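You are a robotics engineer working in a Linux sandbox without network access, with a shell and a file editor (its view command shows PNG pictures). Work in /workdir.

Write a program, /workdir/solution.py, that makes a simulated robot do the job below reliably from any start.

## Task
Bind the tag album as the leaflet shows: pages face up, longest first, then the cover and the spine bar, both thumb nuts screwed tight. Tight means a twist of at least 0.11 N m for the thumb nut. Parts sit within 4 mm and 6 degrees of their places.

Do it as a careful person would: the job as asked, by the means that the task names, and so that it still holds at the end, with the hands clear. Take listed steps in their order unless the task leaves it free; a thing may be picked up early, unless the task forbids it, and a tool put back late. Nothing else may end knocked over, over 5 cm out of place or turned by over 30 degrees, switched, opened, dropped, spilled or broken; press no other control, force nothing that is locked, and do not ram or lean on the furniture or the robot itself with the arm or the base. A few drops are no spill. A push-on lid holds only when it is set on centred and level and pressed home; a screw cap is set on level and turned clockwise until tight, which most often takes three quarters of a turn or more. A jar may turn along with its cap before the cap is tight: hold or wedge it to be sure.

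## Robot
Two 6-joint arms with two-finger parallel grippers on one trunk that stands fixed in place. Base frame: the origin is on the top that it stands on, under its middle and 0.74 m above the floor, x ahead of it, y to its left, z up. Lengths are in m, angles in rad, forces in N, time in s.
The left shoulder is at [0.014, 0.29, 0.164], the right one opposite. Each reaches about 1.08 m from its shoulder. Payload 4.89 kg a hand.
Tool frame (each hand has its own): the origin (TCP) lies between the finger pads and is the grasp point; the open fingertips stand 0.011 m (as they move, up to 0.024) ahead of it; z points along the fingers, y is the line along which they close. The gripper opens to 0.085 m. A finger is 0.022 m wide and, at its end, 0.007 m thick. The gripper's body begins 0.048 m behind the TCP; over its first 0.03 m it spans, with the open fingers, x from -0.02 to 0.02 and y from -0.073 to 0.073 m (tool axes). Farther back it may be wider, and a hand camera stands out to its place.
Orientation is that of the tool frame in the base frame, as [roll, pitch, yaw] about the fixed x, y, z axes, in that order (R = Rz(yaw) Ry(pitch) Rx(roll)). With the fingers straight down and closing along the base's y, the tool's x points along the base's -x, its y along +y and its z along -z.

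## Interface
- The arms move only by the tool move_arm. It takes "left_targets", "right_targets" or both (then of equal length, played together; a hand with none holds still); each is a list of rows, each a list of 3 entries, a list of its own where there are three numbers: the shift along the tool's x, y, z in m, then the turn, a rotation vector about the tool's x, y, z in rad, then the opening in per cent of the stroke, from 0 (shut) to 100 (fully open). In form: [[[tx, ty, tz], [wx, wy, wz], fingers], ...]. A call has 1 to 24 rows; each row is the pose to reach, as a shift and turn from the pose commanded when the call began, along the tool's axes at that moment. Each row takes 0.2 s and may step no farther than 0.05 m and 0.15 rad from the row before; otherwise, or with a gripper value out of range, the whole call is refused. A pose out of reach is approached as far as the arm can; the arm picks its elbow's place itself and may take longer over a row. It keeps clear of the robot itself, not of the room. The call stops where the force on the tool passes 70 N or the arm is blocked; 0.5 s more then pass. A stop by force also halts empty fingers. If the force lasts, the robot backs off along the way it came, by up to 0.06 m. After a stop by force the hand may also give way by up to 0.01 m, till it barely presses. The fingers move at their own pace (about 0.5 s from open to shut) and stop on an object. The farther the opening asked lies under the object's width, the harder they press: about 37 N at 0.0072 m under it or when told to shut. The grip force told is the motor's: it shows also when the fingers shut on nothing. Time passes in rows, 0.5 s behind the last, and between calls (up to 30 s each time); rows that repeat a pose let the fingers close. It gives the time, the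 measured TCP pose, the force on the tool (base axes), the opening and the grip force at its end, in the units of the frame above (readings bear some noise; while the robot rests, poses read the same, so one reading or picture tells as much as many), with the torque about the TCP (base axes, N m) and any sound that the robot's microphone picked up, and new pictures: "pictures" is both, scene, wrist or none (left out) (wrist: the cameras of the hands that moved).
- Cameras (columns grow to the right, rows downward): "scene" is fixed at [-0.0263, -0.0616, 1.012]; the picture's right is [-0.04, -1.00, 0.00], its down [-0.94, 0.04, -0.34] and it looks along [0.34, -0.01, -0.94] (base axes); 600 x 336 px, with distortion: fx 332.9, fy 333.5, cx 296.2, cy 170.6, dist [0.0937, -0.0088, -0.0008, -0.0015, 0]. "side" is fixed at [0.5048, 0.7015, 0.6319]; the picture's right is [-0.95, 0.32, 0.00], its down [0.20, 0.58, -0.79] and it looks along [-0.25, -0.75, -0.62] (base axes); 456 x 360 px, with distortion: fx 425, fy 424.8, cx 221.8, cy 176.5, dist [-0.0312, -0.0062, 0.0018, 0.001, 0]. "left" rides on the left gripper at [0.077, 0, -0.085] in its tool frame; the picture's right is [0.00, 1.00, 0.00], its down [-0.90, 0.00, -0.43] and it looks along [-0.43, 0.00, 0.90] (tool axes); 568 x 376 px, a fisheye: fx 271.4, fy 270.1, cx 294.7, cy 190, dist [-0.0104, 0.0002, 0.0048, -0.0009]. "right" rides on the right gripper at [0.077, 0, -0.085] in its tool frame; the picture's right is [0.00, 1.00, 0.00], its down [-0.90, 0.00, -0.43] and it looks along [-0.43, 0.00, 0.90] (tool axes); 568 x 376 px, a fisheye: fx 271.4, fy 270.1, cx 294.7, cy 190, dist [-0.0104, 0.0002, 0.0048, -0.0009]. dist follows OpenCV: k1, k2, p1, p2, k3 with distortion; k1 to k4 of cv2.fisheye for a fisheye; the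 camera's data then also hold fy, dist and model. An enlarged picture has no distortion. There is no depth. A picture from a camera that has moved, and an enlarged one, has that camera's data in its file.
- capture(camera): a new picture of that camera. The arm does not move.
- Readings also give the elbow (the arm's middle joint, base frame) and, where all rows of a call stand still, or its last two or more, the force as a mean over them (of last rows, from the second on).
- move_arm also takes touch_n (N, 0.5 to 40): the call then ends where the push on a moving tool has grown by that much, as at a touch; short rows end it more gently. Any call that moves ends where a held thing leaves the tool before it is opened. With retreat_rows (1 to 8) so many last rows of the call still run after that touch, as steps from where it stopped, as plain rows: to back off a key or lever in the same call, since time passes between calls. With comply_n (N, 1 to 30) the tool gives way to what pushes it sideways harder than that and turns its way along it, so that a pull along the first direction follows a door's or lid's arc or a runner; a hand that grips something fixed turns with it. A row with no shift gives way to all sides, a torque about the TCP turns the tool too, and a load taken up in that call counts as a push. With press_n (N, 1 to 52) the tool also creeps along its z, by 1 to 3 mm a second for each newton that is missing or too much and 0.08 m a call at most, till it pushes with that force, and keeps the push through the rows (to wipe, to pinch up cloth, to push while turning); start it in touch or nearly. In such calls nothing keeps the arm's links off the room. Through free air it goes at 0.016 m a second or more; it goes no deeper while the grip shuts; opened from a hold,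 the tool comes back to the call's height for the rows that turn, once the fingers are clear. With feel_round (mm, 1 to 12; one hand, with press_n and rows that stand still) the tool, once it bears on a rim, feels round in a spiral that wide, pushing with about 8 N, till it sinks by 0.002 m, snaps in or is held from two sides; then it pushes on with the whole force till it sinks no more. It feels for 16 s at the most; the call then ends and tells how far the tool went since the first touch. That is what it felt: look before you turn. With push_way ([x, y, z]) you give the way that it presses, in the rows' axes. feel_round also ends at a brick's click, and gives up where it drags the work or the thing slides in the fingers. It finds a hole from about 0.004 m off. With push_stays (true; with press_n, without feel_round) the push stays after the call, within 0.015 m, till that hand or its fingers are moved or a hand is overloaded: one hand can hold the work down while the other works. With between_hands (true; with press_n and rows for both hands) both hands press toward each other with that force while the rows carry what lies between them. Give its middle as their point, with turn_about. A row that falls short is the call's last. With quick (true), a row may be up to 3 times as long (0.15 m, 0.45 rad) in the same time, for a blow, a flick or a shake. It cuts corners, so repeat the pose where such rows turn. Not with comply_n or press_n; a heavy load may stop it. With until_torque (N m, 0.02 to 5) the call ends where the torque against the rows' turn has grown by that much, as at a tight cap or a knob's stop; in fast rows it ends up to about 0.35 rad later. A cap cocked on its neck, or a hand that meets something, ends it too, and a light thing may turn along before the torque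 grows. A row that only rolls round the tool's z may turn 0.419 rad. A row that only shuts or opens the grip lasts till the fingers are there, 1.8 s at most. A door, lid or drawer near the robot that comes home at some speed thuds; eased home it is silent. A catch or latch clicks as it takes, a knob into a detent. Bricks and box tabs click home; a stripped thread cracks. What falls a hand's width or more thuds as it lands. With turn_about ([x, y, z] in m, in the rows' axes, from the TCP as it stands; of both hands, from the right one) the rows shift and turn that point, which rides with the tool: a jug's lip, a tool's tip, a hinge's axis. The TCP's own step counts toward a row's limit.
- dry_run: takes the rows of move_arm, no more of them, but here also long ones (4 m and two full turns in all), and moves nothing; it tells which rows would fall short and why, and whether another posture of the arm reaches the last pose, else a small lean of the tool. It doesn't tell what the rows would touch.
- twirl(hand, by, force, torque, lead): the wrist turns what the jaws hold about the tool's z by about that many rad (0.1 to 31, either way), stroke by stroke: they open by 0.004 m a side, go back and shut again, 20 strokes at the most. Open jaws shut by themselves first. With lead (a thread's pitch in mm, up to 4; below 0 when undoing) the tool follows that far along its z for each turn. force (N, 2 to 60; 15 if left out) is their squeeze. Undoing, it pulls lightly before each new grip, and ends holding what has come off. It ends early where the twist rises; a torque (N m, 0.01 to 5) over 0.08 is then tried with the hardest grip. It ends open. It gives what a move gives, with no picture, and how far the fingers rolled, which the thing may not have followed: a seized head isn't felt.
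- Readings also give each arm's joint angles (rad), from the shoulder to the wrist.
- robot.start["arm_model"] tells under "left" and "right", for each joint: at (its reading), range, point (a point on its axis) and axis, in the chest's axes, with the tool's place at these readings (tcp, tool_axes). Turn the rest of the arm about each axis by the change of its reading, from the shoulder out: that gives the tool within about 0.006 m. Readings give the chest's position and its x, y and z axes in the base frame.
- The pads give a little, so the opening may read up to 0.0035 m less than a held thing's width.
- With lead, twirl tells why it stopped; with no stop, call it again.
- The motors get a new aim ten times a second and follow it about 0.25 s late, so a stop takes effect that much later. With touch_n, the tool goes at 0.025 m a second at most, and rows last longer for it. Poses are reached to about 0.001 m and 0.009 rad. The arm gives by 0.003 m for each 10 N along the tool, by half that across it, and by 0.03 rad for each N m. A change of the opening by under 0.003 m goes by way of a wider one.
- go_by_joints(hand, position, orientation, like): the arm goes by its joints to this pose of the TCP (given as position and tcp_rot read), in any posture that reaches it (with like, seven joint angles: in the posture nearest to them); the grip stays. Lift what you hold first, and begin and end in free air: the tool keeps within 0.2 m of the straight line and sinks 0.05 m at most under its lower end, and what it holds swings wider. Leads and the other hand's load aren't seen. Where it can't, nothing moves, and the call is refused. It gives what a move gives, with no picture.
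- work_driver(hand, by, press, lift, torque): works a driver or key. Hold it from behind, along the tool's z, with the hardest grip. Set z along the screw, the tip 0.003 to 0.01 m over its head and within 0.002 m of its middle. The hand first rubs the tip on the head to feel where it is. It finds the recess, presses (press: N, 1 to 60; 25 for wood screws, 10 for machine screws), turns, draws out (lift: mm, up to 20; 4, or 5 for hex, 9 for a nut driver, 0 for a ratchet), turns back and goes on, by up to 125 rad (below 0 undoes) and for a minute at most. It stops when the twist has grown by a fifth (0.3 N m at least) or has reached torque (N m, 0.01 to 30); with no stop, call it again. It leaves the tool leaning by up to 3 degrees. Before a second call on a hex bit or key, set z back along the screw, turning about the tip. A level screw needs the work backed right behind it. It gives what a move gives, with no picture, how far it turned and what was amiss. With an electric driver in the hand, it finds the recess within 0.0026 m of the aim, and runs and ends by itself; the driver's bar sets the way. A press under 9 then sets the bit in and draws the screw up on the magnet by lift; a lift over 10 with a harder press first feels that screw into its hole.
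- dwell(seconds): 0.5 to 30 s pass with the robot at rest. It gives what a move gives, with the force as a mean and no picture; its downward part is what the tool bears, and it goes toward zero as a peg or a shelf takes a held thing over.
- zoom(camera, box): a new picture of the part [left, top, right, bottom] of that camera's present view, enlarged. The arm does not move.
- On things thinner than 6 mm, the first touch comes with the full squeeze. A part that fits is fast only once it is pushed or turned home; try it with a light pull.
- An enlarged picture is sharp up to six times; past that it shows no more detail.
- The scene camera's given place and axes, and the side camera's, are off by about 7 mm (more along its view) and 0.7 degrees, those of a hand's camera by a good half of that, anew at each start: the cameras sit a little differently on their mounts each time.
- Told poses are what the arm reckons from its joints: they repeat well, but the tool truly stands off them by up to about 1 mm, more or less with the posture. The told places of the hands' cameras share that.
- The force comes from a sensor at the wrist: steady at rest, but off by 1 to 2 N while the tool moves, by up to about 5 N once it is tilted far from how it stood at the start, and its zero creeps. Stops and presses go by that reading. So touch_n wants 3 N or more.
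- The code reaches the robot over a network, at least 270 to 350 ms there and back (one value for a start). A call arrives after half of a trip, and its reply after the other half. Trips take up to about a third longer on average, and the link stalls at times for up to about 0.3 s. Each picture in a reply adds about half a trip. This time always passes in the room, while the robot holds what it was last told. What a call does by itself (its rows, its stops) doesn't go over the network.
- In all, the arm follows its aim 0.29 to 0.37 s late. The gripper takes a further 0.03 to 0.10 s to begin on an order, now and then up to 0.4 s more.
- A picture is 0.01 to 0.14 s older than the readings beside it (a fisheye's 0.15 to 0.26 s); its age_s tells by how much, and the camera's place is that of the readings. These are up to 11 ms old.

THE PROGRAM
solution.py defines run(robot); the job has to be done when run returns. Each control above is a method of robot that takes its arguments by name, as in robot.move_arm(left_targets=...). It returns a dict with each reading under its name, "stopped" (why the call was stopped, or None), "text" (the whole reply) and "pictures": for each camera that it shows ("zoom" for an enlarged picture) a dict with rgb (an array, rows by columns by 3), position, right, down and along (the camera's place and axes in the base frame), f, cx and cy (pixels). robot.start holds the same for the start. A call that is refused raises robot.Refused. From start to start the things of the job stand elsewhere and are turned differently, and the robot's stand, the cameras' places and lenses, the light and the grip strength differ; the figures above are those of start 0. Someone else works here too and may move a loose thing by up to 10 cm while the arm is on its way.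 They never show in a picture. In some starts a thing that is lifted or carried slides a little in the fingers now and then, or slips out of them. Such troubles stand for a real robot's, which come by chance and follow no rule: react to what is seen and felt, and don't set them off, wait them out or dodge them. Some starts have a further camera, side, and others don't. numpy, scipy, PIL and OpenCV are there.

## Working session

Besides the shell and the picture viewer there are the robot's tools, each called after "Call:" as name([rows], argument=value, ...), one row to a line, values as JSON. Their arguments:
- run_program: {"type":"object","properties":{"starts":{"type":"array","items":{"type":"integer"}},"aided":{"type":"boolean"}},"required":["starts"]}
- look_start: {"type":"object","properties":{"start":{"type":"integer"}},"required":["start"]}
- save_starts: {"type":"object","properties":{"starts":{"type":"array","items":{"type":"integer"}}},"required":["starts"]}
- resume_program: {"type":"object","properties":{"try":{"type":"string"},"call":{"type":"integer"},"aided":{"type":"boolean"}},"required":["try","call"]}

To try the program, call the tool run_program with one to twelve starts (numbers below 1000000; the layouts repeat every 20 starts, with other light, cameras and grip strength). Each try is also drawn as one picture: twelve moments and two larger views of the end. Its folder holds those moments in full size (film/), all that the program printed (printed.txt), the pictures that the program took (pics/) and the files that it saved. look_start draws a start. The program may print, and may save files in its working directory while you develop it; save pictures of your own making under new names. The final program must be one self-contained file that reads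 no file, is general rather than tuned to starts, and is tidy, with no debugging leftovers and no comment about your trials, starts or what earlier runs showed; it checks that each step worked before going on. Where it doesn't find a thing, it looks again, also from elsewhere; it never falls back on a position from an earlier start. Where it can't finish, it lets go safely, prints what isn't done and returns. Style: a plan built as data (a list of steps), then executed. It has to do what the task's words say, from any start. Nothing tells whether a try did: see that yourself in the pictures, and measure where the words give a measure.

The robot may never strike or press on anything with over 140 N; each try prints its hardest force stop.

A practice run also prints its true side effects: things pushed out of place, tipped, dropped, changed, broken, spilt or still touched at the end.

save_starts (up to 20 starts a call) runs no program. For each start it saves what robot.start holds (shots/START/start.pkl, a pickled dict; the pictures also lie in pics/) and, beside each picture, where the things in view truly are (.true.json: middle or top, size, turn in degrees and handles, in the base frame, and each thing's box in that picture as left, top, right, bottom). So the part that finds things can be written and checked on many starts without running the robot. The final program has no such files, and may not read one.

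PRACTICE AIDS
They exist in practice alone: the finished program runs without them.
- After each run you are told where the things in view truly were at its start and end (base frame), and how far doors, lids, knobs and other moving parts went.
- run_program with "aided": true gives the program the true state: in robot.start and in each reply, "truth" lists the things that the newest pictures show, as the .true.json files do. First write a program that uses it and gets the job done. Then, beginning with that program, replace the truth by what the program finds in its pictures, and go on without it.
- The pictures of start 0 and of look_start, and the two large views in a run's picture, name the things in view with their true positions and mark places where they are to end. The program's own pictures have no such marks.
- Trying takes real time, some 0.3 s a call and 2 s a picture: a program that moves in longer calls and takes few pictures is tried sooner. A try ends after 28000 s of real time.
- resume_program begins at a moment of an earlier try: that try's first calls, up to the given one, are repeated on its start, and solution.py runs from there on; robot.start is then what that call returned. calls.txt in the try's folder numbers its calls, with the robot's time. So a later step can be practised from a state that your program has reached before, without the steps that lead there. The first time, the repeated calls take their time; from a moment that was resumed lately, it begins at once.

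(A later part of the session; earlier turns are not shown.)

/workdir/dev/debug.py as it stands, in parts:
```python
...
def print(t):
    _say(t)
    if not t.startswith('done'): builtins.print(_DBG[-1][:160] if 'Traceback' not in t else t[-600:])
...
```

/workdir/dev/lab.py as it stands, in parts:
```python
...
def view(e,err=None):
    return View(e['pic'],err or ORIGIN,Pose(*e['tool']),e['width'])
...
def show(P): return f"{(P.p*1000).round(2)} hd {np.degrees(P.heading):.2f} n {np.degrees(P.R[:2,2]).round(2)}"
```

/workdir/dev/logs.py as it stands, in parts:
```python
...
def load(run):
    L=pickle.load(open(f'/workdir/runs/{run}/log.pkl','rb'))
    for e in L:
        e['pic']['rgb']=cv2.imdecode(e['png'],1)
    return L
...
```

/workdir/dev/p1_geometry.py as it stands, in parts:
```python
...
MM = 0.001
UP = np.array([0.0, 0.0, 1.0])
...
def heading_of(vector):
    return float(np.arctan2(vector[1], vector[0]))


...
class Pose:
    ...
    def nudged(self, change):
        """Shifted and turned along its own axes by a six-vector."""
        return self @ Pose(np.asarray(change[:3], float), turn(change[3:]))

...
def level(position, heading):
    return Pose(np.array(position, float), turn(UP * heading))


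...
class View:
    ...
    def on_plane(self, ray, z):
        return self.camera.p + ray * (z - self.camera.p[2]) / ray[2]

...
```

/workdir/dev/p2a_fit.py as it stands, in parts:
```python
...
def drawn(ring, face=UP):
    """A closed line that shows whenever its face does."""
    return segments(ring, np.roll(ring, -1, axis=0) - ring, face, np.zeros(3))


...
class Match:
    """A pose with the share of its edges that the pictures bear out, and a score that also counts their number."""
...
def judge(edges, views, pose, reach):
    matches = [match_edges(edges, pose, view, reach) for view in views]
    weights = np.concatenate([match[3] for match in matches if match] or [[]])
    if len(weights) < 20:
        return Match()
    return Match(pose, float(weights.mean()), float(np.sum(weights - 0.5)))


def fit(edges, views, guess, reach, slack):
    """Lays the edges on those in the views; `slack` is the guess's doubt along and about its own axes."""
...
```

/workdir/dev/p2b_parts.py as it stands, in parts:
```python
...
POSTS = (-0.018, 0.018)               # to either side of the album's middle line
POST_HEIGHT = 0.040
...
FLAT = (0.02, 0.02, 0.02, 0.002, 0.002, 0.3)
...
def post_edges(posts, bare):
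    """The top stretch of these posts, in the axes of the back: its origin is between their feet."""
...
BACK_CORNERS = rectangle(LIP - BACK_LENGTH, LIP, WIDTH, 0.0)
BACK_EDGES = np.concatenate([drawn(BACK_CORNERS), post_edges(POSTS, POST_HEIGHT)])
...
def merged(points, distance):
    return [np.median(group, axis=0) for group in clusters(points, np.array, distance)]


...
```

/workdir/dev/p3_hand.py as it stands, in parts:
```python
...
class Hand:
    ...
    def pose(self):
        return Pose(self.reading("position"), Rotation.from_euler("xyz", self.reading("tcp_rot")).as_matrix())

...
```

```bash
cd /workdir && cat dev/debug.py dev/lab.py dev/x_feas.py dev/ed.py build.sh; ls runs; for s in 0 6 9 15 16 5 12 7 3 4; do echo == $s; grep -E "FEAS|wrench|feel_top|settle|feel_for|trouble" runs/022_start$s/dbg.txt | cut -c1-220; done
```

```text
# ======== development only ========
import pickle, traceback, time as _time
np.set_printoptions(precision=4, suppress=True, linewidth=200)
_LOG = []; _R = {}; _CAP = 1300
def _show(P):
    return 'None' if P is None else f"{(P.p*1000).round(1)} hd {np.degrees(P.heading):.1f} tilt {np.degrees(P.tilt):.1f}"
import builtins
_DBG = []
def _say(*a): _DBG.append(f"[{_R.get('L',{}).get('clock',0):.0f}s #{_R.get('n',0)}] " + ' '.join(map(str, a)))
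def print(t):
    _say(t)
    if not t.startswith('done'): builtins.print(_DBG[-1][:160] if 'Traceback' not in t else t[-600:])
_call = Hand.call
def _c(self, control, **kw):
    _R['L'] = self.readings; _R['n'] = _R.get('n', 0) + 1
    if self.readings.get('clock', 0) > _CAP: raise RuntimeError('time cap')
    r = _call(self, control, **kw)
    if f'{self.name}_torque' in r and control in ('move_arm', 'dwell'): _R.setdefault('tq', []).append((r[f'{self.name}_torque'][2], r[f'{self.name}_gripper_force']))
    if r.get('stopped'): _say('STOP', control, r['stopped'][:110].replace('the force on the tool changed by as much as was asked; the commanded pose now', 'TOUCH'), self.pose.p, 'w', self.width)
    for l in r['text'].split('\n'):
        if 'sound' in l or 'heard' in l or 'thud' in l: _say('SOUND', l[:150])
    return r
Hand.call = _c
_look = Hand.look
def _l(self, points, margin):
    v = _look(self, points, margin)
    import inspect
    tag = '/'.join(f.function for f in inspect.stack()[1:4][::-1])
    _LOG.append(dict(tag=f"{len(_LOG)} {tag}", hand=self.name, pic={k: x for k, x in v.data.items() if k != 'rgb'}, png=cv2.imencode('.png', v.rgb)[1], tool=(v.tool.p, v.tool.R),
                     truth=self.readings.get('truth'), width=self.width, err=(self.camera_error.p, self.camera_error.R)))
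    return v
Hand.look = _l
def _truth(name, near):
    T = [t for t in (_R['L'].get('truth') or []) if t['name'] in name]
    if not T or near is None: return ''
    t = min(T, key=lambda t: np.linalg.norm(np.array(t['centre']) - near))
    return f"err {((near - t['centre'])*1000).round(1)} true yaw {t['yaw']} tilt {t['tilt']}"
_bf = best_fit
def best_fit(*a, **k):
    _R['m'] = _bf(*a, **k); return _R['m']
_fp = find_plate
def find_plate(plate, view, guesses=()):
    P = _fp(plate, view, guesses)
    _say(f'pic{len(_LOG)-1}', plate, _show(P), f"sup {_R['m'].support:.2f}", _truth(('album page', 'album cover', 'spine bar'), P and P.at(plate.centre))); return P
_fn = fit_nut
def fit_nut(views, guesses, reach):
    P = _fn(views, guesses, reach)
    _say(f'pic{len(_LOG)-1} nut', _show(P), f"sup {_R['m'].support:.2f}", _truth(('thumb nut',), P and P.p)); return P
_ce = camera_error
def camera_error(*a):
    e, m = _ce(*a); _say('calib', len(a[0]), (e.p*1000).round(2), np.degrees(rotvec(e.R)).round(2), f'misfit {m*1000:.2f}'); return e, m
def _wrap(cls, name, after=None):
    f = getattr(cls, name)
    def g(self, *a, **k):
        r = f(self, *a, **k)
        _say(name, after(self, r) if after else ''); return r
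    setattr(cls, name, g)
_wrap(Bench, 'view_album', lambda s, r: f"back {_show(s.back)} sup {_R['m'].support:.2f}")
_wrap(Bench, 'grip', lambda s, r: f"tcp {_show(s.hand.pose)} w {s.hand.width} F {s.hand.reading('gripper_force')} held {_show(s.held)}")
_wrap(Bench, 'let_go', lambda s, r: f"tcp {_show(s.hand.pose)} held {_show(s.held)}")
_wrap(Bench, 'carry', lambda s, r: f"tcp {_show(s.hand.pose)}")
_wrap(Job, 'measure_back', lambda s, r: str([(str(p), p.colour is not None and p.colour.round(2).tolist()) for p in s.plates]) + f' far {s.far_limit:.3f}')
_wrap(Hand, 'wrench', lambda s, r: f'{r:.3f} readings {[t for t, f in _R.get("tq", [])[-16:]]} F {_R["tq"][-2][1]}')
_wrap(Bench, 'change_hands', lambda s, r: s.hand.name)
_wrap(Bench, 'note_nuts', lambda s, r: str([(n.pose.p*1000).round().tolist() for n in s.nuts]))
_wrap(Bench, 'stand_nut_up')
_wrap(Bench, 'put_plate_back')
_wrap(Job, 'feel_top', lambda s, r: r)
_wrap(Job, 'settle')
_wrap(Job, 'turn_over')
_wrap(Job, 'feel_for_hole')
_wrap(Job, 'check_post', lambda s, r: _show(r))
_wrap(Hand, 'twirl', lambda s, r: f"{r} rolled {s.readings.get('fingers rolled')} strokes {s.readings.get('strokes')} tcp {_show(s.pose)}")
_ch = Bench.choose
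def _choose(self, options, *a, **k):
    n = [0]; f = Hand.reaches
    def g(h, *p): n[0] += 1; return f(h, *p)
    Hand.reaches = g
    try: r = _ch(self, options, *a, **k)
    finally: Hand.reaches = f
    _R['n'] += n[0]
    if n[0] != 1 or not r: _say('choose: tried', n[0], r and _show(r[-1]))
    return r
Bench.choose = _choose
_run = run
def run(robot):
    try: _run(robot)
    except Exception: print(traceback.format_exc())
    finally: pickle.dump(_LOG, open('log.pkl', 'wb')); open('dbg.txt', 'w').write('\n'.join(_DBG)); builtins.print('last:', _DBG[-1][:100])
import sys,glob; sys.path.insert(0,'/workdir/dev')
from logs import *; from mont import mont
for f in sorted(glob.glob('/workdir/dev/p[12]*.py')): exec(compile(open(f).read(),f,'exec'))
np.set_printoptions(precision=4,suppress=True,linewidth=170)
def view(e,err=None):
    return View(e['pic'],err or ORIGIN,Pose(*e['tool']),e['width'])
def draw(v,edges,pose,im=None,col=(0,255,0),k=2):
    if im is None: im=cv2.resize(np.ascontiguousarray(v.rgb[...,::-1]),None,fx=k,fy=k,interpolation=cv2.INTER_CUBIC)
    r=match_edges(edges,pose,v,0.3*MM)
    if r is None: return im
    for p,w in zip(v.project(pose.at(r[0])),r[3]):
        cv2.circle(im,tuple(int(x) for x in np.round(((p+0.5)*k-0.5)*16)),20,col if w>0.4 else (0,0,255),-1,cv2.LINE_AA,4)
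    return im
def things(e,name,size=None): return [t for t in e['truth'] if t['name']==name and (size is None or t['size'][0]==size)]
def show(P): return f"{(P.p*1000).round(2)} hd {np.degrees(P.heading):.2f} n {np.degrees(P.R[:2,2]).round(2)}"

def _feas(job):
    out = []
    obstacles = {}
    for plate in job.plates[:-1]:
        ob = job.obstacles(but=plate); r = ''
        for end in (1, -1):
            path = job.turning_path(plate, end)
            hit = int(sum(struck(pose, WIDTH + PLAY, ob).any() for pose in path))
            room = all(map(job.hand.has_room, path))
            r += ('Y' if _ch(job, [(0, path)], WIDTH + PLAY, but=plate) else 'n' if room else 'r') + (str(hit) if hit else '') + ' '
        out.append(f'{plate.length*1000:.0f}:{r}')
    _say('FEAS', job.hand.name, *out)
PLAN.insert(6, ('feas', _feas, ())); PLAN.insert(4, ('feas', _feas, ()))
def sub(path, start, end, new):
    s=open(path).read(); i=s.index(start); j=s.index(end,i)
    open(path,'w').write(s[:i]+new+s[j:])
def rep(path, old, new):
    s=open(path).read(); assert s.count(old)==1,(old,s.count(old)); open(path,'w').write(s.replace(old,new))
G='dev/p1_geometry.py'; F='dev/p2a_fit.py'; P='dev/p2b_parts.py'; H='dev/p3_hand.py'; J='dev/p5_job.py'; B='dev/p4_bench.py'; D='dev/debug.py'
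#!/bin/bash
# build.sh [extra files]: joins the parts into solution.py
cd /workdir; cat dev/p1_geometry.py dev/p2a_fit.py dev/p2b_parts.py dev/p3_hand.py dev/p4_bench.py dev/p5_job.py "$@" > solution.py
python3 -c "import solution" && wc -l solution.py
002_start6
003_start0
004_start0
005_start0
006_start0
007_start0
008_start0
009_start0
010_start0
011_start10
011_start6
012_start1
012_start10
012_start6
013_start1
014_start1
015_start1
016_start0
016_start1
016_start10
016_start15
016_start16
016_start17
016_start6
016_start9
017_start0
018_start6
019_start6
020_start6
021_start0
021_start16
022_start0
022_start12
022_start15
022_start16
022_start3
022_start4
022_start5
022_start6
022_start7
022_start9
== 0
[71s #51] FEAS right 161:r r  149:n r  139:Y Y  130:n r  120:Y Y  110:n r  100:Y r 
[119s #82] FEAS left 161:Y Y  149:Y Y  139:r Y  130:r r  120:r Y  110:Y Y  100:r Y 
[388s #240] feel_top 0.07
[394s #243] feel_top 0.0659
[432s #272] feel_for_hole 
[601s #296] wrench 0.200 readings [-0.01, -0.01, 0.0, 0.01, 0.03, 0.02, 0.01, 0.01, 0.01, 0.01, 0.0, 0.06, 0.21, 0.16, 0.25, 0.0] F 37.2
[840s #381] wrench 0.007 readings [0.01, 0.01, 0.0, 0.01, 0.02, 0.01, 0.02, 0.01, 0.02, 0.01, 0.02, 0.02, 0.01, 0.0, 0.01, -0.01] F 37.1
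[888s #397] wrench 0.183 readings [0.01, -0.01, -0.01, 0.02, 0.02, 0.01, 0.02, 0.02, 0.15, 0.16, 0.11, 0.07, 0.11, 0.2, 0.24, -0.01] F 36.5
[912s #414] wrench 0.167 readings [0.24, -0.01, 0.01, 0.01, -0.01, 0.0, -0.01, -0.01, -0.02, -0.02, -0.01, 0.15, 0.11, 0.06, 0.16, 0.0] F 36.7
== 6
[70s #51] FEAS right 160:r r  149:n r  141:Y Y  130:n r  119:Y Y  110:n r  100:Y r 
[126s #87] FEAS left 160:Y Y  149:Y1 Y  141:r Y  130:r r  119:r Y  110:r Y  100:Y Y 
[368s #231] feel_top 0.0693
[374s #234] feel_top 0.0655
[452s #283] feel_for_hole 
[622s #315] wrench 0.027 readings [-0.02, -0.02, -0.03, 0.0, 0.0, -0.01, -0.01, 0.01, 0.02, -0.01, -0.02, -0.01, 0.0, 0.0, -0.01, -0.03] F 32.1
[662s #327] wrench 0.177 readings [-0.02, -0.01, 0.0, 0.0, -0.01, -0.03, -0.02, -0.01, -0.01, 0.0, -0.01, -0.02, 0.03, 0.12, 0.21, -0.02] F 31.9
[860s #381] wrench 0.030 readings [-0.01, -0.01, -0.01, 0.01, 0.01, 0.0, 0.02, 0.02, 0.02, 0.0, 0.01, 0.01, -0.01, 0.0, 0.01, -0.03] F 31.6
[900s #392] wrench 0.187 readings [0.0, 0.01, 0.01, -0.01, 0.0, 0.01, -0.03, -0.01, -0.02, -0.02, -0.01, -0.02, -0.05, 0.13, 0.21, 0.0] F 31.5
[924s #408] wrench 0.173 readings [0.13, 0.21, 0.0, -0.03, -0.02, 0.0, -0.01, -0.01, -0.02, -0.02, -0.03, -0.03, 0.02, 0.06, 0.19, -0.02] F 32.0
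== 9
[64s #46] FEAS right 160:r r  149:n1 r  140:Y Y  130:n r  120:Y Y  110:n r  99:Y r 
[112s #77] FEAS left 160:Y Y  149:Y1 Y  140:r Y  130:r r  120:r Y  110:Y Y  99:r Y 
[378s #231] feel_top 0.0695
[384s #234] feel_top 0.0657
[568s #287] wrench 0.013 readings [0.01, 0.0, 0.01, 0.02, 0.02, 0.01, 0.02, 0.01, 0.02, 0.02, 0.02, 0.02, 0.02, 0.01, 0.03, 0.01] F 23.9
[626s #303] wrench 0.167 readings [0.03, 0.01, 0.0, 0.0, 0.01, 0.0, 0.0, 0.0, 0.13, 0.11, 0.07, 0.04, 0.09, 0.18, 0.17, 0.0] F 23.8
[702s #351] feel_for_hole 
[862s #383] wrench 0.037 readings [-0.01, 0.0, -0.01, 0.04, 0.01, 0.01, 0.02, 0.03, 0.0, 0.03, 0.02, 0.01, 0.02, 0.0, 0.01, -0.01] F 23.8
[926s #404] wrench 0.157 readings [0.0, 0.0, 0.0, 0.16, 0.12, 0.07, 0.05, 0.04, 0.12, 0.16, 0.17, 0.1, 0.07, 0.04, 0.08, -0.01] F 23.5
[955s #425] wrench 0.167 readings [-0.02, 0.01, 0.01, 0.0, 0.0, -0.02, -0.01, 0.14, 0.1, 0.08, 0.06, 0.03, 0.15, 0.19, 0.16, 0.0] F 24.0
== 15
[65s #46] FEAS right 161:r r  149:n r  139:Y Y  129:n r6  120:Y Y  110:n r  99:Y r 
[119s #82] FEAS left 161:Y Y  149:n1 Y  139:r Y  129:r r6  120:r Y  110:Y Y  99:Y Y 
[309s #194] settle 
[370s #233] feel_top 0.0698
[376s #236] feel_top 0.0659
[645s #345] wrench 0.027 readings [0.0, 0.0, -0.02, 0.01, 0.03, 0.0, 0.0, -0.01, 0.02, 0.03, 0.01, 0.0, 0.01, 0.02, 0.02, 0.0] F 25.3
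[710s #366] wrench 0.200 readings [0.0, -0.01, 0.0, 0.12, 0.05, 0.01, 0.05, 0.19, 0.15, 0.14, 0.11, 0.07, 0.05, 0.01, 0.19, 0.02] F 24.7
[899s #420] wrench 0.020 readings [0.02, 0.02, 0.01, 0.03, 0.02, 0.01, 0.02, 0.02, 0.0, 0.0, 0.01, 0.04, 0.02, 0.01, 0.04, 0.0] F 24.2
[964s #441] wrench 0.143 readings [0.01, 0.02, 0.0, 0.03, 0.09, 0.18, 0.14, 0.11, 0.11, 0.06, 0.05, 0.07, 0.15, 0.16, 0.12, 0.0] F 24.5
[998s #466] wrench 0.133 readings [0.02, 0.01, 0.03, 0.12, 0.09, 0.04, 0.05, 0.19, 0.13, 0.14, 0.13, 0.1, 0.06, 0.02, 0.09, -0.02] F 24.5
== 16
[61s #46] FEAS right 159:r r  149:n r  140:Y Y  130:n r  119:Y Y  110:n r  100:Y r 
[106s #77] FEAS left 159:Y Y  149:Y1 Y  140:r Y  130:r r  119:r Y  110:r Y  100:Y Y 
[310s #210] settle 
[324s #218] settle 
[357s #240] feel_top 0.072
[363s #243] feel_top 0.0662
[372s #248] settle 
[380s #253] feel_top 0.0701
[386s #256] feel_top 0.0661
[579s #299] wrench 0.187 readings [-0.01, -0.03, -0.01, -0.03, 0.0, 0.0, -0.01, -0.01, -0.02, -0.01, -0.02, -0.02, 0.09, 0.17, 0.2, -0.01] F 33.0
[777s #342] wrench 0.170 readings [0.01, 0.01, 0.01, -0.03, 0.0, -0.01, -0.01, -0.01, -0.01, -0.02, -0.02, -0.02, -0.02, -0.02, 0.19, 0.01] F 32.9
[802s #360] wrench 0.213 readings [0.01, -0.03, -0.01, -0.01, 0.0, -0.01, -0.02, -0.01, -0.01, 0.0, 0.07, 0.06, 0.13, 0.18, 0.24, 0.0] F 33.0
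== 5
[63s #46] FEAS right 160:r r  150:n r  139:Y Y  129:n r  120:Y Y  110:n r  99:Y r 
[116s #82] FEAS left 160:Y Y  150:Y Y  139:r Y  129:r r  120:r Y  110:r Y  99:Y Y 
[349s #226] feel_top 0.0708
[355s #229] feel_top 0.0666
[556s #274] wrench 0.167 readings [-0.03, -0.05, -0.02, -0.03, -0.03, -0.03, -0.04, -0.03, -0.04, -0.05, 0.05, 0.01, 0.09, 0.13, 0.14, -0.03] F 27.4
[782s #338] wrench 0.027 readings [-0.04, -0.04, -0.02, -0.01, -0.01, -0.03, -0.02, -0.04, -0.05, -0.04, -0.02, -0.04, -0.02, -0.03, -0.03, -0.07] F 27.9
[820s #348] wrench 0.190 readings [-0.05, -0.04, -0.02, -0.04, -0.02, -0.03, -0.03, -0.07, -0.05, -0.04, -0.05, -0.04, -0.03, -0.03, 0.19, -0.02] F 27.7
[847s #367] wrench 0.167 readings [-0.04, -0.07, -0.03, -0.02, -0.03, -0.03, -0.04, -0.04, -0.04, 0.09, 0.05, 0.0, 0.07, 0.13, 0.14, -0.05] F 27.8
== 12
[62s #46] FEAS right 158:r r  148:n r  140:Y Y  128:n r  119:Y Y  110:n r  99:Y r 
[109s #77] FEAS left 158:Y Y  148:Y Y  140:r Y  128:r r  119:r Y  110:r Y  99:Y Y 
[339s #221] feel_top 0.0707
[345s #224] feel_top 0.0657
[550s #283] wrench 0.033 readings [-0.03, -0.04, -0.04, -0.01, -0.01, 0.0, -0.01, 0.0, 0.0, -0.02, -0.01, 0.0, -0.01, -0.01, -0.01, -0.03] F 32.0
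[586s #293] wrench 0.187 readings [0.0, -0.02, -0.01, 0.0, -0.01, -0.01, -0.01, -0.03, -0.01, -0.02, -0.04, -0.03, -0.04, -0.06, 0.19, -0.02] F 31.7
[795s #352] wrench 0.020 readings [0.0, 0.0, -0.01, 0.01, 0.02, 0.01, 0.02, 0.03, 0.01, 0.01, 0.02, 0.01, 0.02, 0.02, 0.01, 0.0] F 31.0
[844s #365] wrench 0.170 readings [0.01, 0.02, 0.02, 0.01, 0.0, -0.01, 0.0, 0.0, 0.0, 0.0, 0.01, 0.08, 0.09, 0.16, 0.21, 0.0] F 31.9
[869s #383] wrench 0.207 readings [0.0, -0.01, -0.01, -0.01, 0.01, 0.0, 0.0, 0.01, 0.0, -0.01, 0.17, 0.13, 0.09, 0.14, 0.25, -0.01] F 32.0
== 7
[69s #51] FEAS right 159:r r  149:n r  140:Y Y  130:n r  120:Y Y1  110:n r  99:Y r 
[117s #82] FEAS left 159:Y Y  149:Y Y  140:r Y  130:r r  120:r Y1  110:r Y  99:Y Y 
[360s #226] feel_top 0.0699
[366s #229] feel_top 0.0659
[375s #239] trouble (screw the first nut tight): the nut is no longer where it was
[569s #296] wrench 0.020 readings [0.0, 0.0, 0.0, 0.02, 0.02, 0.02, 0.01, 0.01, 0.0, 0.01, 0.01, 0.03, -0.01, 0.01, 0.02, -0.02] F 22.1
[630s #314] wrench 0.170 readings [0.0, 0.01, 0.0, -0.01, -0.02, -0.01, 0.16, 0.15, 0.12, 0.1, 0.09, 0.06, 0.06, 0.13, 0.17, -0.02] F 21.7
[848s #378] wrench 0.030 readings [-0.02, -0.02, -0.02, 0.0, -0.01, -0.02, -0.01, -0.01, -0.02, -0.01, 0.01, -0.01, -0.01, 0.0, 0.01, -0.01] F 21.2
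[907s #394] wrench 0.190 readings [0.01, -0.01, -0.02, -0.04, -0.06, -0.04, -0.05, -0.01, 0.1, 0.11, 0.1, 0.05, 0.01, 0.14, 0.18, -0.01] F 22.1
[928s #408] wrench 0.170 readings [0.05, 0.01, 0.14, 0.18, -0.01, -0.03, -0.01, -0.03, 0.0, -0.02, -0.02, -0.02, -0.02, -0.04, 0.19, -0.01] F 22.2
== 3
[64s #46] FEAS right 158:r r  148:n2 r  140:Y Y  129:n r  119:Y Y  109:n r  99:Y3 r3 
[112s #77] FEAS left 158:Y Y  148:Y2 Y  140:r Y  129:r r  119:r Y  109:r Y  99:Y3 Y3 
[347s #221] feel_top 0.0695
[353s #224] feel_top 0.0659
[398s #257] feel_for_hole 
[558s #289] wrench 0.017 readings [0.04, 0.05, 0.03, 0.03, 0.04, 0.04, 0.06, 0.07, 0.05, 0.05, 0.04, 0.06, 0.05, 0.06, 0.06, 0.05] F 39.2
[610s #299] wrench 0.173 readings [0.05, 0.05, 0.04, 0.06, 0.05, 0.06, 0.06, 0.05, 0.02, 0.03, 0.03, 0.02, 0.03, 0.03, 0.24, 0.04] F 39.5
[798s #353] wrench 0.043 readings [0.04, 0.02, 0.0, 0.07, 0.05, 0.06, 0.05, 0.05, 0.05, 0.03, 0.05, 0.05, 0.07, 0.04, 0.06, 0.05] F 39.7
[851s #364] wrench 0.197 readings [0.03, 0.05, 0.05, 0.07, 0.04, 0.06, 0.05, 0.03, 0.04, 0.04, 0.04, 0.02, -0.01, 0.22, 0.27, 0.05] F 39.9
[873s #379] wrench 0.213 readings [-0.01, 0.22, 0.27, 0.05, 0.03, 0.03, 0.02, 0.05, 0.03, 0.02, 0.03, 0.03, 0.03, 0.21, 0.28, 0.06] F 39.9
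== 4
[88s #66] trouble (find the parts): not all parts are to be found
[128s #99] trouble (find the parts): not all parts are to be found
[170s #132] trouble (find the parts): not all parts are to be found
[211s #165] trouble (find the parts): not all parts are to be found
[255s #198] trouble (find the parts): not all parts are to be found
[300s #231] trouble (find the parts): not all parts are to be found
[345s #264] trouble (find the parts): not all parts are to be found
[389s #297] trouble (find the parts): not all parts are to be found
[434s #330] trouble (find the parts): not all parts are to be found
[478s #363] trouble (find the parts): not all parts are to be found
```

```bash
cd /workdir && cat dev/logs.py && cat > /tmp/t1.py <<'E'
exec(open('dev/lab.py').read())
L=load('022_start4')
print(len(L))
for i,e in enumerate(L[:18]): print(i,e['tag'],e['hand'],e['pic']['rgb'].shape)
print([ (t['name'],t['centre'],t.get('yaw')) for t in L[8]['truth'] if 'back' in t['name'] or 'post' in t['name']])
for i in range(7,18):
    e=L[i]; v=view(e,Pose(*e['err']))
    sp=merged([v.on_plane(ray,0.034) for ray,thin,_ in v.brass if thin<0.05],4*MM)
    print(i,len(v.brass),[ (s[:2]*1000).round().tolist() for s in sp if abs(s[0]-0.32)<0.06 and abs(s[1]-0.17)<0.08])
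E
python3 /tmp/t1.py
```

```text
import pickle,cv2,numpy as np,sys
sys.path.insert(0,'/workdir/dev')
def load(run):
    L=pickle.load(open(f'/workdir/runs/{run}/log.pkl','rb'))
    for e in L:
        e['pic']['rgb']=cv2.imdecode(e['png'],1)
    return L
def bgr(e,label=True):
    im=np.ascontiguousarray(e['pic']['rgb'][...,::-1])
    if label: cv2.putText(im,e['tag'],(4,18),0,0.6,(0,0,255),2)
    return im
117
0 0 search/view_round/view_of right (568, 568, 3)
1 1 run/carry_out/calibrate right (568, 568, 3)
2 2 run/carry_out/calibrate right (568, 568, 3)
3 3 run/carry_out/calibrate right (568, 568, 3)
4 4 run/carry_out/calibrate right (568, 568, 3)
5 5 run/carry_out/calibrate right (568, 568, 3)
6 6 run/carry_out/calibrate right (568, 568, 3)
7 7 carry_out/survey/sweep right (568, 568, 3)
8 8 carry_out/survey/sweep right (568, 568, 3)
9 9 carry_out/survey/sweep right (568, 568, 3)
10 10 carry_out/survey/sweep right (568, 568, 3)
11 11 carry_out/survey/sweep right (568, 568, 3)
12 12 carry_out/survey/sweep right (568, 568, 3)
13 13 carry_out/survey/sweep right (568, 568, 3)
14 14 carry_out/survey/sweep right (568, 568, 3)
15 15 carry_out/survey/sweep right (568, 568, 3)
16 16 carry_out/survey/sweep right (568, 568, 3)
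17 17 carry_out/survey/sweep right (568, 568, 3)
[('album back', [0.325, 0.095, 0.031], -90.0)]
7 12 []
8 55 [[340.0, 168.0], [304.0, 168.0]]
9 69 [[343.0, 168.0], [306.0, 166.0]]
10 47 [[344.0, 168.0], [308.0, 168.0]]
11 50 [[344.0, 169.0], [308.0, 168.0]]
12 48 [[343.0, 169.0], [307.0, 168.0]]
13 62 [[343.0, 169.0], [307.0, 169.0]]
14 35 [[340.0, 166.0], [304.0, 166.0]]
15 93 [[340.0, 169.0], [305.0, 168.0], [301.0, 170.0], [273.0, 238.0]]
16 48 []
17 11 []
```

```bash
cd /workdir && cat > /tmp/t2.py <<'E'
exec(open('dev/lab.py').read())
import os
def guesses_of(views):
    guesses = []
    for view in views:
        spots = merged([view.on_plane(ray, 0.034) for ray, thin, _ in view.brass if thin < 0.05], 4 * MM)
        guesses += [level((one + other) / 2 - UP * POST_HEIGHT / 2, heading_of(np.cross(one - other, UP)))
                    for one in spots for other in spots if abs(np.linalg.norm(one - other) - np.ptp(POSTS)) < 3 * MM]
    return [guess.nudged([0, 0, 0, 0, 0, spin]) for guess in guesses for spin in (-0.04, 0, 0.04)]
POSTE=post_edges(POSTS,POST_HEIGHT)
for run in sorted(os.listdir('runs')):
    if run[:3] not in ('016','021','022'): continue
    try: L=pickle.load(open(f'runs/{run}/log.pkl','rb'))
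    except Exception as ex: print(run,ex); continue
    S=[e for e in L if 'survey' in e['tag']][:4]
    M=[e for e in L if 'measure_back' in e['tag'] and 'album' not in e['tag']]
    del L
    for e in S+M: e['pic']['rgb']=cv2.imdecode(e['png'],1)
    V=[view(e,Pose(*e['err'])) for e in S]
    g=guesses_of(V)
    ms=[fit(BACK_EDGES,V,x,3*MM,FLAT) for x in sorted(g,key=lambda x:-judge(BACK_EDGES,V,x,1.5*MM).score)[:6]]
    m=max(ms,key=lambda m:m.score)
    print(run,len(g),show(m.pose),f'sup {m.support:.2f} posts {judge(POSTE,V,m.pose,0.3*MM).support:.2f} outline {judge(drawn(BACK_CORNERS),V,m.pose,0.3*MM).support:.2f} faint {V[1].faint:.3f}',[round(x.support,2) for x in ms])
    for k in range(0,len(M)-1,2):
        W=[view(e,Pose(*e['err'])) for e in M[k:k+2]]
        r=fit(BACK_EDGES,W,m.pose,2*MM,FLAT); print('     measure',M[k]['hand'],show(r.pose),f'{r.support:.2f} posts {judge(POSTE,W,r.pose,0.3*MM).support:.2f} outline {judge(drawn(BACK_CORNERS),W,r.pose,0.3*MM).support:.2f}')
E
python3 /tmp/t2.py
```

```text
Traceback (most recent call last):
  File "/tmp/t2.py", line 22, in <module>
    m=max(ms,key=lambda m:m.score)
ValueError: max() iterable argument is empty
```

```bash
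cd /workdir && python3 - <<'E'
import pickle
L=pickle.load(open('runs/016_start0/log.pkl','rb'))
print([e['tag'] for e in L[:25]])
L=pickle.load(open('runs/022_start0/log.pkl','rb'))
print([e['tag'] for e in L[:25]])
E
```

```text
['0 search/view_round/view_of', '1 run/carry_out/calibrate', '2 run/carry_out/calibrate', '3 run/carry_out/calibrate', '4 run/carry_out/calibrate', '5 run/carry_out/calibrate', '6 run/carry_out/calibrate']
['0 search/view_round/view_of', '1 run/carry_out/calibrate', '2 run/carry_out/calibrate', '3 run/carry_out/calibrate', '4 run/carry_out/calibrate', '5 run/carry_out/calibrate', '6 run/carry_out/calibrate', '7 carry_out/survey/sweep', '8 carry_out/survey/sweep', '9 carry_out/survey/sweep', '10 carry_out/survey/sweep', '11 carry_out/measure_back/view_of', '12 run/carry_out/measure_back', '13 measure_back/g/view_album', '14 search/view_round/view_of', '15 run/carry_out/calibrate', '16 run/carry_out/calibrate', '17 run/carry_out/calibrate', '18 run/carry_out/calibrate', '19 run/carry_out/calibrate', '20 run/carry_out/calibrate', '21 carry_out/measure_back/view_of', '22 run/carry_out/measure_back', '23 measure_back/g/view_album', '24 locate_plate/close_look/view_of']
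```

```bash
cd /workdir && sed -i 's/^    del L$/    del L\n    if len(S)<4: continue/' /tmp/t2.py && python3 /tmp/t2.py
```

```text
016_start1 102 [324.37 168.43  14.95] hd 90.03 n [-0.   -0.04] sup 0.53 posts 0.60 outline 0.49 faint 0.040 [0.53, 0.53, 0.53, 0.18, 0.24, 0.17]
     measure right [324.4  168.45  14.59] hd 89.91 n [-0.01 -0.01] 0.76 posts 0.83 outline 0.70
     measure left [324.94 167.98  14.38] hd 89.95 n [-0.17  0.14] 0.70 posts 0.79 outline 0.62
016_start10 96 [324.68 168.92  13.54] hd 90.25 n [-0.02  0.02] sup 0.50 posts 0.60 outline 0.44 faint 0.043 [0.5, 0.5, 0.2, 0.2, 0.21, 0.21]
     measure right [324.61 168.79  13.41] hd 90.08 n [0.05 0.06] 0.71 posts 0.75 outline 0.67
     measure left [325.63 169.13  14.04] hd 89.94 n [ 0.02 -0.04] 0.74 posts 0.81 outline 0.68
016_start17 48 [323.75  68.86  14.04] hd 89.81 n [ 0.01 -0.07] sup 0.58 posts 0.71 outline 0.52 faint 0.042 [0.58, 0.58, 0.58, 0.58, 0.58, 0.58]
     measure right [324.21  68.47  13.47] hd 89.93 n [0.06 0.01] 0.77 posts 0.81 outline 0.74
     measure left [325.6   68.12  14.99] hd 89.39 n [-0.04  0.08] 0.71 posts 0.76 outline 0.68
016_start6 72 [325.02 167.24  13.45] hd 90.24 n [0.01 0.03] sup 0.57 posts 0.66 outline 0.52 faint 0.040 [0.57, 0.57, 0.56, 0.57, 0.21, 0.24]
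     measure right [324.6 166.9  12.7] hd 89.98 n [0.   0.04] 0.80 posts 0.85 outline 0.75
     measure left [325.03 167.08  14.06] hd 90.23 n [-0.06  0.31] 0.75 posts 0.80 outline 0.70
021_start0 84 [274.65 119.3   13.26] hd 89.65 n [-0.03 -0.03] sup 0.57 posts 0.68 outline 0.51 faint 0.043 [0.57, 0.57, 0.55, 0.55, 0.55, 0.55]
     measure right [274.65 119.04  13.65] hd 90.18 n [-0.02 -0.03] 0.79 posts 0.84 outline 0.74
021_start16 72 [326.02 168.78  13.91] hd 90.40 n [-0.01 -0.06] sup 0.61 posts 0.72 outline 0.55 faint 0.039 [0.61, 0.61, 0.61, 0.61, 0.61, 0.61]
     measure right [325.71 168.66  13.31] hd 90.26 n [-0.05 -0.02] 0.78 posts 0.86 outline 0.71
022_start0 78 [274.95 119.94  13.17] hd 89.67 n [-0.02 -0.06] sup 0.57 posts 0.69 outline 0.51 faint 0.044 [0.57, 0.55, 0.57, 0.55, 0.55, 0.06]
     measure right [274.89 119.23  13.54] hd 90.10 n [-0.05 -0.1 ] 0.78 posts 0.83 outline 0.74
     measure left [274.71 118.74  13.39] hd 90.14 n [0.05 0.04] 0.70 posts 0.79 outline 0.62
022_start12 36 [327.62 168.24  13.49] hd 89.98 n [-0.   -0.01] sup 0.49 posts 0.57 outline 0.45 faint 0.039 [0.49, 0.49, 0.49, 0.19, 0.18, 0.21]
     measure right [326.97 168.19  12.67] hd 89.79 n [-0.04  0.04] 0.72 posts 0.80 outline 0.65
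     measure left [326.04 167.98  13.59] hd 89.90 n [-0.09  0.16] 0.74 posts 0.84 outline 0.66
022_start15 30 [273.59 168.42  13.69] hd 90.35 n [-0.01  0.03] sup 0.53 posts 0.64 outline 0.47 faint 0.045 [0.53, 0.53, 0.53, 0.53, 0.53, 0.53]
     measure right [273.94 168.77  13.18] hd 90.28 n [0.09 0.04] 0.78 posts 0.83 outline 0.73
     measure left [275.01 169.24  14.53] hd 90.14 n [-0.05  0.05] 0.82 posts 0.90 outline 0.74
022_start16 84 [326.16 168.6   13.29] hd 89.94 n [ 0.01 -0.02] sup 0.58 posts 0.64 outline 0.55 faint 0.040 [0.58, 0.58, 0.58, 0.58, 0.58, 0.58]
     measure right [326.35 168.68  13.03] hd 89.88 n [0.04 0.03] 0.80 posts 0.88 outline 0.73
     measure left [325.45 168.35  13.94] hd 90.12 n [-0.02  0.15] 0.79 posts 0.87 outline 0.71
022_start3 90 [324.8  168.37  13.34] hd 90.37 n [ 0.   -0.05] sup 0.54 posts 0.66 outline 0.48 faint 0.039 [0.54, 0.54, 0.54, 0.54, 0.54, 0.23]
     measure right [324.88 167.47  13.07] hd 90.05 n [ 0.07 -0.12] 0.76 posts 0.81 outline 0.72
     measure left [325.04 167.81  13.9 ] hd 89.89 n [-0.07  0.04] 0.70 posts 0.76 outline 0.65
022_start4 48 [606.89 122.73  14.21] hd 103.63 n [-0.  0.] sup 0.21 posts 0.29 outline 0.17 faint 0.046 [0.21, 0.19, 0.2, 0.19, 0.2, 0.2]
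022_start5 84 [324.74 167.89  13.89] hd 90.15 n [-0.02 -0.04] sup 0.52 posts 0.60 outline 0.48 faint 0.049 [0.52, 0.52, 0.24, 0.18, 0.17, 0.2]
     measure right [324.89 168.2   14.01] hd 90.19 n [0.01 0.04] 0.72 posts 0.78 outline 0.67
     measure left [324.74 168.61  14.14] hd 90.15 n [-0.03  0.09] 0.71 posts 0.76 outline 0.67
022_start6 60 [325.16 167.36  14.14] hd 89.98 n [0.01 0.04] sup 0.56 posts 0.63 outline 0.53 faint 0.040 [0.56, 0.56, 0.56, 0.56, 0.24, 0.25]
     measure right [324.85 167.2   13.34] hd 89.88 n [0.02 0.03] 0.78 posts 0.82 outline 0.74
     measure left [325.83 167.28  15.  ] hd 89.81 n [-0.06  0.2 ] 0.75 posts 0.79 outline 0.70
022_start7 108 [326.47 169.6   13.38] hd 89.92 n [ 0.   -0.03] sup 0.50 posts 0.56 outline 0.47 faint 0.043 [0.5, 0.5, 0.23, 0.21, 0.2, 0.21]
     measure right [325.98 168.64  12.96] hd 89.85 n [-0.05 -0.08] 0.72 posts 0.77 outline 0.67
     measure left [325.77 168.52  13.42] hd 89.86 n [-0.04  0.02] 0.76 posts 0.83 outline 0.70
022_start9 54 [274.44 117.86  13.03] hd 89.67 n [0.01 0.  ] sup 0.59 posts 0.72 outline 0.53 faint 0.048 [0.56, 0.59, 0.59, 0.56, 0.56, 0.59]
     measure right [274.9  117.8   13.28] hd 90.09 n [0.05 0.09] 0.73 posts 0.81 outline 0.67
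     measure left [273.82 118.56  13.72] hd 90.06 n [ 0.02 -0.09] 0.75 posts 0.82 outline 0.68
```

```bash
cd /workdir && cat > /tmp/t3.py <<'E'
exec(open('/tmp/t2.py').read().split("for run in")[0])
L=load('022_start4')
import time
for rng in (range(7,11),range(7,18),range(18,22),range(29,33)):
    V=[view(L[i],Pose(*L[i]['err'])) for i in rng]
    g=guesses_of(V)
    js=[judge(BACK_EDGES,V,x,1.5*MM) for x in g]
    print(len(g))
    for j in sorted(js,key=lambda j:-j.support)[:6]:
        if j.pose:
            t=time.time(); f=fit(BACK_EDGES,V,j.pose,3*MM,FLAT)
            print('  ',show(j.pose),f'{j.support:.2f} {j.score:.0f} ->',show(f.pose),f'{f.support:.2f} {f.score:.0f}',round(time.time()-t,2))
E
python3 /tmp/t3.py
```

```text
48
   [325.75 168.32  14.  ] hd 89.83 n [0. 0.] 0.41 -135 -> [325.33 167.87  13.36] hd 89.53 n [-0.01 -0.01] 0.37 -196 0.05
   [322.36 168.08  14.  ] hd 90.59 n [0. 0.] 0.40 -158 -> [322.83 168.09  13.15] hd 90.65 n [-0.01 -0.01] 0.36 -209 0.05
   [324.35 166.9   14.  ] hd 90.07 n [0. 0.] 0.39 -165 -> [324.69 168.04  13.13] hd 89.84 n [-0.02 -0.01] 0.37 -201 0.05
   [325.75 168.32  14.  ] hd 87.54 n [0. 0.] 0.37 -198 -> [325.53 167.67  13.16] hd 88.57 n [ 0. -0.] 0.35 -224 0.05
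   [322.36 168.08  14.  ] hd 92.88 n [0. 0.] 0.36 -216 -> [323.12 168.13  12.93] hd 91.00 n [-0.01 -0.  ] 0.36 -215 0.06
   [324.35 166.9   14.  ] hd 92.36 n [0. 0.] 0.35 -230 -> [324.49 168.06  13.24] hd 90.74 n [-0.02 -0.01] 0.36 -207 0.05
126
   [324.93 168.09  14.  ] hd 89.08 n [0. 0.] 0.45 -212 -> [324.77 168.15  13.4 ] hd 89.63 n [-0.02  0.02] 0.40 -410 0.16
   [322.36 168.08  14.  ] hd 90.59 n [0. 0.] 0.44 -247 -> [322.75 168.12  13.31] hd 90.60 n [0.01 0.02] 0.40 -396 0.13
   [325.75 168.32  14.  ] hd 89.83 n [0. 0.] 0.44 -256 -> [324.98 168.14  13.44] hd 89.61 n [-0.    0.01] 0.40 -412 0.12
   [324.59 168.95  14.  ] hd 90.44 n [0. 0.] 0.43 -262 -> [324.37 168.15  13.36] hd 89.90 n [-0.04  0.02] 0.40 -407 0.13
   [326.04 168.53  14.  ] hd 89.33 n [0. 0.] 0.43 -269 -> [325.   168.13  13.43] hd 89.57 n [0.   0.01] 0.40 -413 0.14
   [322.26 168.35  14.  ] hd 91.48 n [0. 0.] 0.42 -318 -> [322.8  168.12  13.31] hd 90.59 n [0.01 0.02] 0.40 -394 0.14
60
   [322.5 168.3  14. ] hd 90.59 n [0. 0.] 0.41 -132 -> [322.95 168.12  13.63] hd 90.39 n [-0.01 -0.  ] 0.38 -184 0.05
   [325.63 167.89  14.  ] hd 89.58 n [0. 0.] 0.41 -141 -> [325.09 167.94  13.76] hd 89.37 n [-0. -0.] 0.36 -215 0.05
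   [324.1  167.23  14.  ] hd 89.32 n [0. 0.] 0.39 -163 -> [323.68 168.17  13.33] hd 90.01 n [-0.01  0.02] 0.37 -199 0.05
   [324.1  167.23  14.  ] hd 91.62 n [0. 0.] 0.37 -194 -> [323.43 168.24  13.2 ] hd 90.53 n [-0.    0.01] 0.37 -194 0.07
   [322.5 168.3  14. ] hd 92.88 n [0. 0.] 0.37 -199 -> [322.98 168.21  13.38] hd 90.93 n [-0.   -0.01] 0.38 -187 0.06
   [325.63 167.89  14.  ] hd 87.29 n [0. 0.] 0.36 -213 -> [325.32 167.73  13.75] hd 88.92 n [0.02 0.  ] 0.35 -228 0.05
54
   [322.37 168.24  14.  ] hd 90.57 n [0. 0.] 0.41 -135 -> [322.7  168.2   13.47] hd 90.33 n [-0.01  0.04] 0.37 -193 0.04
   [325.53 168.12  14.  ] hd 88.28 n [0. 0.] 0.40 -152 -> [325.09 168.02  13.43] hd 88.96 n [0.01 0.02] 0.36 -212 0.05
   [324.17 167.08  14.  ] hd 89.13 n [0. 0.] 0.38 -180 -> [324.02 168.18  13.43] hd 89.77 n [-0.    0.03] 0.36 -208 0.07
   [325.53 168.12  14.  ] hd 90.57 n [0. 0.] 0.38 -185 -> [324.97 168.16  13.57] hd 89.40 n [-0.    0.01] 0.37 -205 0.06
   [322.37 168.24  14.  ] hd 92.86 n [0. 0.] 0.36 -221 -> [322.82 168.29  13.23] hd 90.72 n [-0.01  0.04] 0.37 -206 0.07
   [324.17 167.08  14.  ] hd 91.43 n [0. 0.] 0.36 -221 -> [323.97 168.2   13.41] hd 89.89 n [-0.    0.03] 0.36 -208 0.05
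```

```bash
cd /workdir && grep calib runs/022_start*/dbg.txt | grep misfit | cut -c1-150; cat > /tmp/t4.py <<'E'
exec(open('/tmp/t2.py').read().split("for run in")[0])
import time
for run in sorted(os.listdir('runs')):
    if run[:3] not in ('016','021','022'): continue
    L=pickle.load(open(f'runs/{run}/log.pkl','rb'))
    S=[e for e in L if 'survey' in e['tag']][:11]
    del L
    if len(S)<4: continue
    for e in S: e['pic']['rgb']=cv2.imdecode(e['png'],1)
    out=[];t=time.time()
    for e in S:
        v=view(e,Pose(*e['err']))
        ms=[fit(BACK_EDGES,[v],g,3*MM,FLAT) for g in guesses_of([v])]
        ok=lambda m: m.pose and 0.26<m.pose.p[0]<0.34 and abs(m.pose.heading-np.pi/2)<0.05 and min(abs(m.pose.p[1]-y) for y in (0.068,0.118,0.168))<0.004
        T=max([m for m in ms if ok(m)],key=lambda m:m.support,default=Match()); Fa=max([m for m in ms if not ok(m)],key=lambda m:m.support,default=Match())
        out.append(f'{len(ms)}: {T.support:.2f}({T.score:.0f})/{Fa.support:.2f}({Fa.score:.0f})')
    print(run,*out,round(time.time()-t,1),sep=' | ')
E
python3 /tmp/t4.py
```

```text
runs/022_start0/dbg.txt:[43s #32] calib 6 [-0.61  3.93 -6.2 ] [ 0.11  0.02 -0.29] misfit 0.05
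runs/022_start0/dbg.txt:[111s #76] calib 6 [3.89 4.25 3.29] [-0.11  0.37 -0.27] misfit 0.08
runs/022_start12/dbg.txt:[36s #27] calib 6 [-0.56 -4.25 -0.93] [-0.62 -0.09  0.09] misfit 0.10
runs/022_start12/dbg.txt:[101s #71] calib 6 [-2.66 -1.29  2.61] [-0.53 -0.23  0.42] misfit 0.07
runs/022_start15/dbg.txt:[37s #27] calib 6 [0.14 3.37 2.91] [-0.05  0.02 -0.44] misfit 0.11
runs/022_start15/dbg.txt:[111s #76] calib 6 [-1.35  4.72 -2.22] [-0.34 -0.1   0.17] misfit 0.10
runs/022_start16/dbg.txt:[35s #27] calib 6 [-0.38 -2.59  7.32] [-0.09  0.31  0.46] misfit 0.08
runs/022_start16/dbg.txt:[99s #71] calib 6 [-1.8  -2.49 -1.15] [-0.08 -0.23  0.38] misfit 0.06
runs/022_start3/dbg.txt:[37s #27] calib 6 [-1.8  -1.4   6.84] [-0.22 -0.2  -0.01] misfit 0.07
runs/022_start3/dbg.txt:[103s #71] calib 6 [-1.83 -3.   -1.47] [0.24 0.08 0.26] misfit 0.09
runs/022_start4/dbg.txt:[42s #32] calib 6 [-1.71 -4.21 -7.84] [-0.5  -0.08 -0.44] misfit 0.08
runs/022_start5/dbg.txt:[36s #27] calib 6 [-0.67  0.11  2.53] [0.13 0.43 0.02] misfit 0.09
runs/022_start5/dbg.txt:[109s #76] calib 6 [-2.78 -0.84 -7.64] [-0.12 -0.11 -0.29] misfit 0.09
runs/022_start6/dbg.txt:[43s #32] calib 6 [-4.25  4.54 -4.06] [ 0.15 -0.04  0.26] misfit 0.09
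runs/022_start6/dbg.txt:[118s #81] calib 6 [-3.24 -3.1  -7.68] [-0.12 -0.55 -0.25] misfit 0.07
runs/022_start7/dbg.txt:[42s #32] calib 6 [-2.69  0.39 -2.09] [ 0.   -0.34 -0.27] misfit 0.09
runs/022_start7/dbg.txt:[109s #76] calib 6 [ 1.47 -3.84 -2.23] [-0.19 -0.25  0.12] misfit 0.09
runs/022_start9/dbg.txt:[36s #27] calib 6 [ 3.39 -3.76 -4.56] [ 0.17 -0.19  0.28] misfit 0.07
runs/022_start9/dbg.txt:[104s #71] calib 6 [-1.36  1.11  0.4 ] [0.13 0.14 0.34] misfit 0.07
016_start1 | 6: 0.00(-inf)/0.05(-217) | 36: 0.60(51)/0.54(13) | 12: 0.45(-23)/0.27(-114) | 48: 0.56(30)/0.64(6) | 1.6
016_start10 | 0: 0.00(-inf)/0.00(-inf) | 30: 0.57(32)/0.55(13) | 18: 0.42(-38)/0.28(-107) | 48: 0.54(21)/0.32(-89) | 1.4
016_start17 | 6: 0.00(-inf)/0.23(-35) | 18: 0.59(44)/0.36(-60) | 18: 0.55(25)/0.82(13) | 6: 0.00(-inf)/0.69(74) | 0.8
016_start6 | 0: 0.00(-inf)/0.00(-inf) | 12: 0.64(69)/0.57(19) | 6: 0.54(18)/0.31(-91) | 54: 0.57(32)/0.53(17) | 1.0
021_start0 | 12: 0.00(-inf)/0.23(-59) | 18: 0.61(55)/0.45(-16) | 18: 0.50(0)/0.29(-103) | 36: 0.62(58)/0.59(45) | 1.4
021_start16 | 0: 0.00(-inf)/0.00(-inf) | 18: 0.64(69)/0.57(19) | 12: 0.59(43)/0.31(-90) | 42: 0.60(49)/0.52(1) | 1.0
022_start0 | 24: 0.00(-inf)/0.29(-101) | 18: 0.60(51)/0.44(-22) | 24: 0.51(5)/0.29(-103) | 12: 0.60(50)/0.60(51) | 1.2
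022_start12 | 0: 0.00(-inf)/0.00(-inf) | 6: 0.56(29)/0.52(4) | 6: 0.48(-12)/0.28(-107) | 24: 0.51(7)/0.33(-84) | 0.6
022_start15 | 0: 0.00(-inf)/0.00(-inf) | 6: 0.59(46)/0.55(14) | 12: 0.55(23)/0.31(-90) | 12: 0.63(61)/0.39(-52) | 0.5
022_start16 | 0: 0.00(-inf)/0.00(-inf) | 18: 0.65(70)/0.57(19) | 18: 0.57(36)/0.31(-93) | 48: 0.61(53)/0.48(-8) | 1.3
022_start3 | 6: 0.00(-inf)/0.06(-212) | 12: 0.60(50)/0.57(18) | 30: 0.44(-29)/0.30(-97) | 42: 0.57(32)/0.50(0) | 1.3
022_start4 | 0: 0.00(-inf)/0.00(-inf) | 6: 0.56(28)/0.52(5) | 12: 0.46(-19)/0.28(-108) | 30: 0.53(14)/0.53(14) | 30: 0.59(41)/0.54(17) | 12: 0.52(9)/0.32(-85) | 12: 0.60(47)/0.33(-75) | 6: 0.57(27)/0.51(1) | 12: 0.60(47)/0.37(-52) | 0: 0.00(-inf)/0.00(-inf) | 6: 0.00(-inf)/0.56(17) | 1.9
022_start5 | 12: 0.00(-inf)/0.15(-108) | 24: 0.62(56)/0.57(18) | 6: 0.49(-5)/0.28(-105) | 42: 0.58(39)/0.45(-25) | 1.3
022_start6 | 0: 0.00(-inf)/0.00(-inf) | 12: 0.65(72)/0.57(19) | 6: 0.54(18)/0.32(-88) | 42: 0.58(38)/0.57(32) | 0.9
022_start7 | 24: 0.00(-inf)/0.47(-13) | 12: 0.61(51)/0.55(14) | 24: 0.45(-25)/0.28(-106) | 48: 0.55(23)/0.48(-11) | 1.7
022_start9 | 12: 0.00(-inf)/0.23(-63) | 12: 0.59(41)/0.44(-21) | 18: 0.53(13)/0.30(-98) | 12: 0.61(54)/0.61(52) | 0.9
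```

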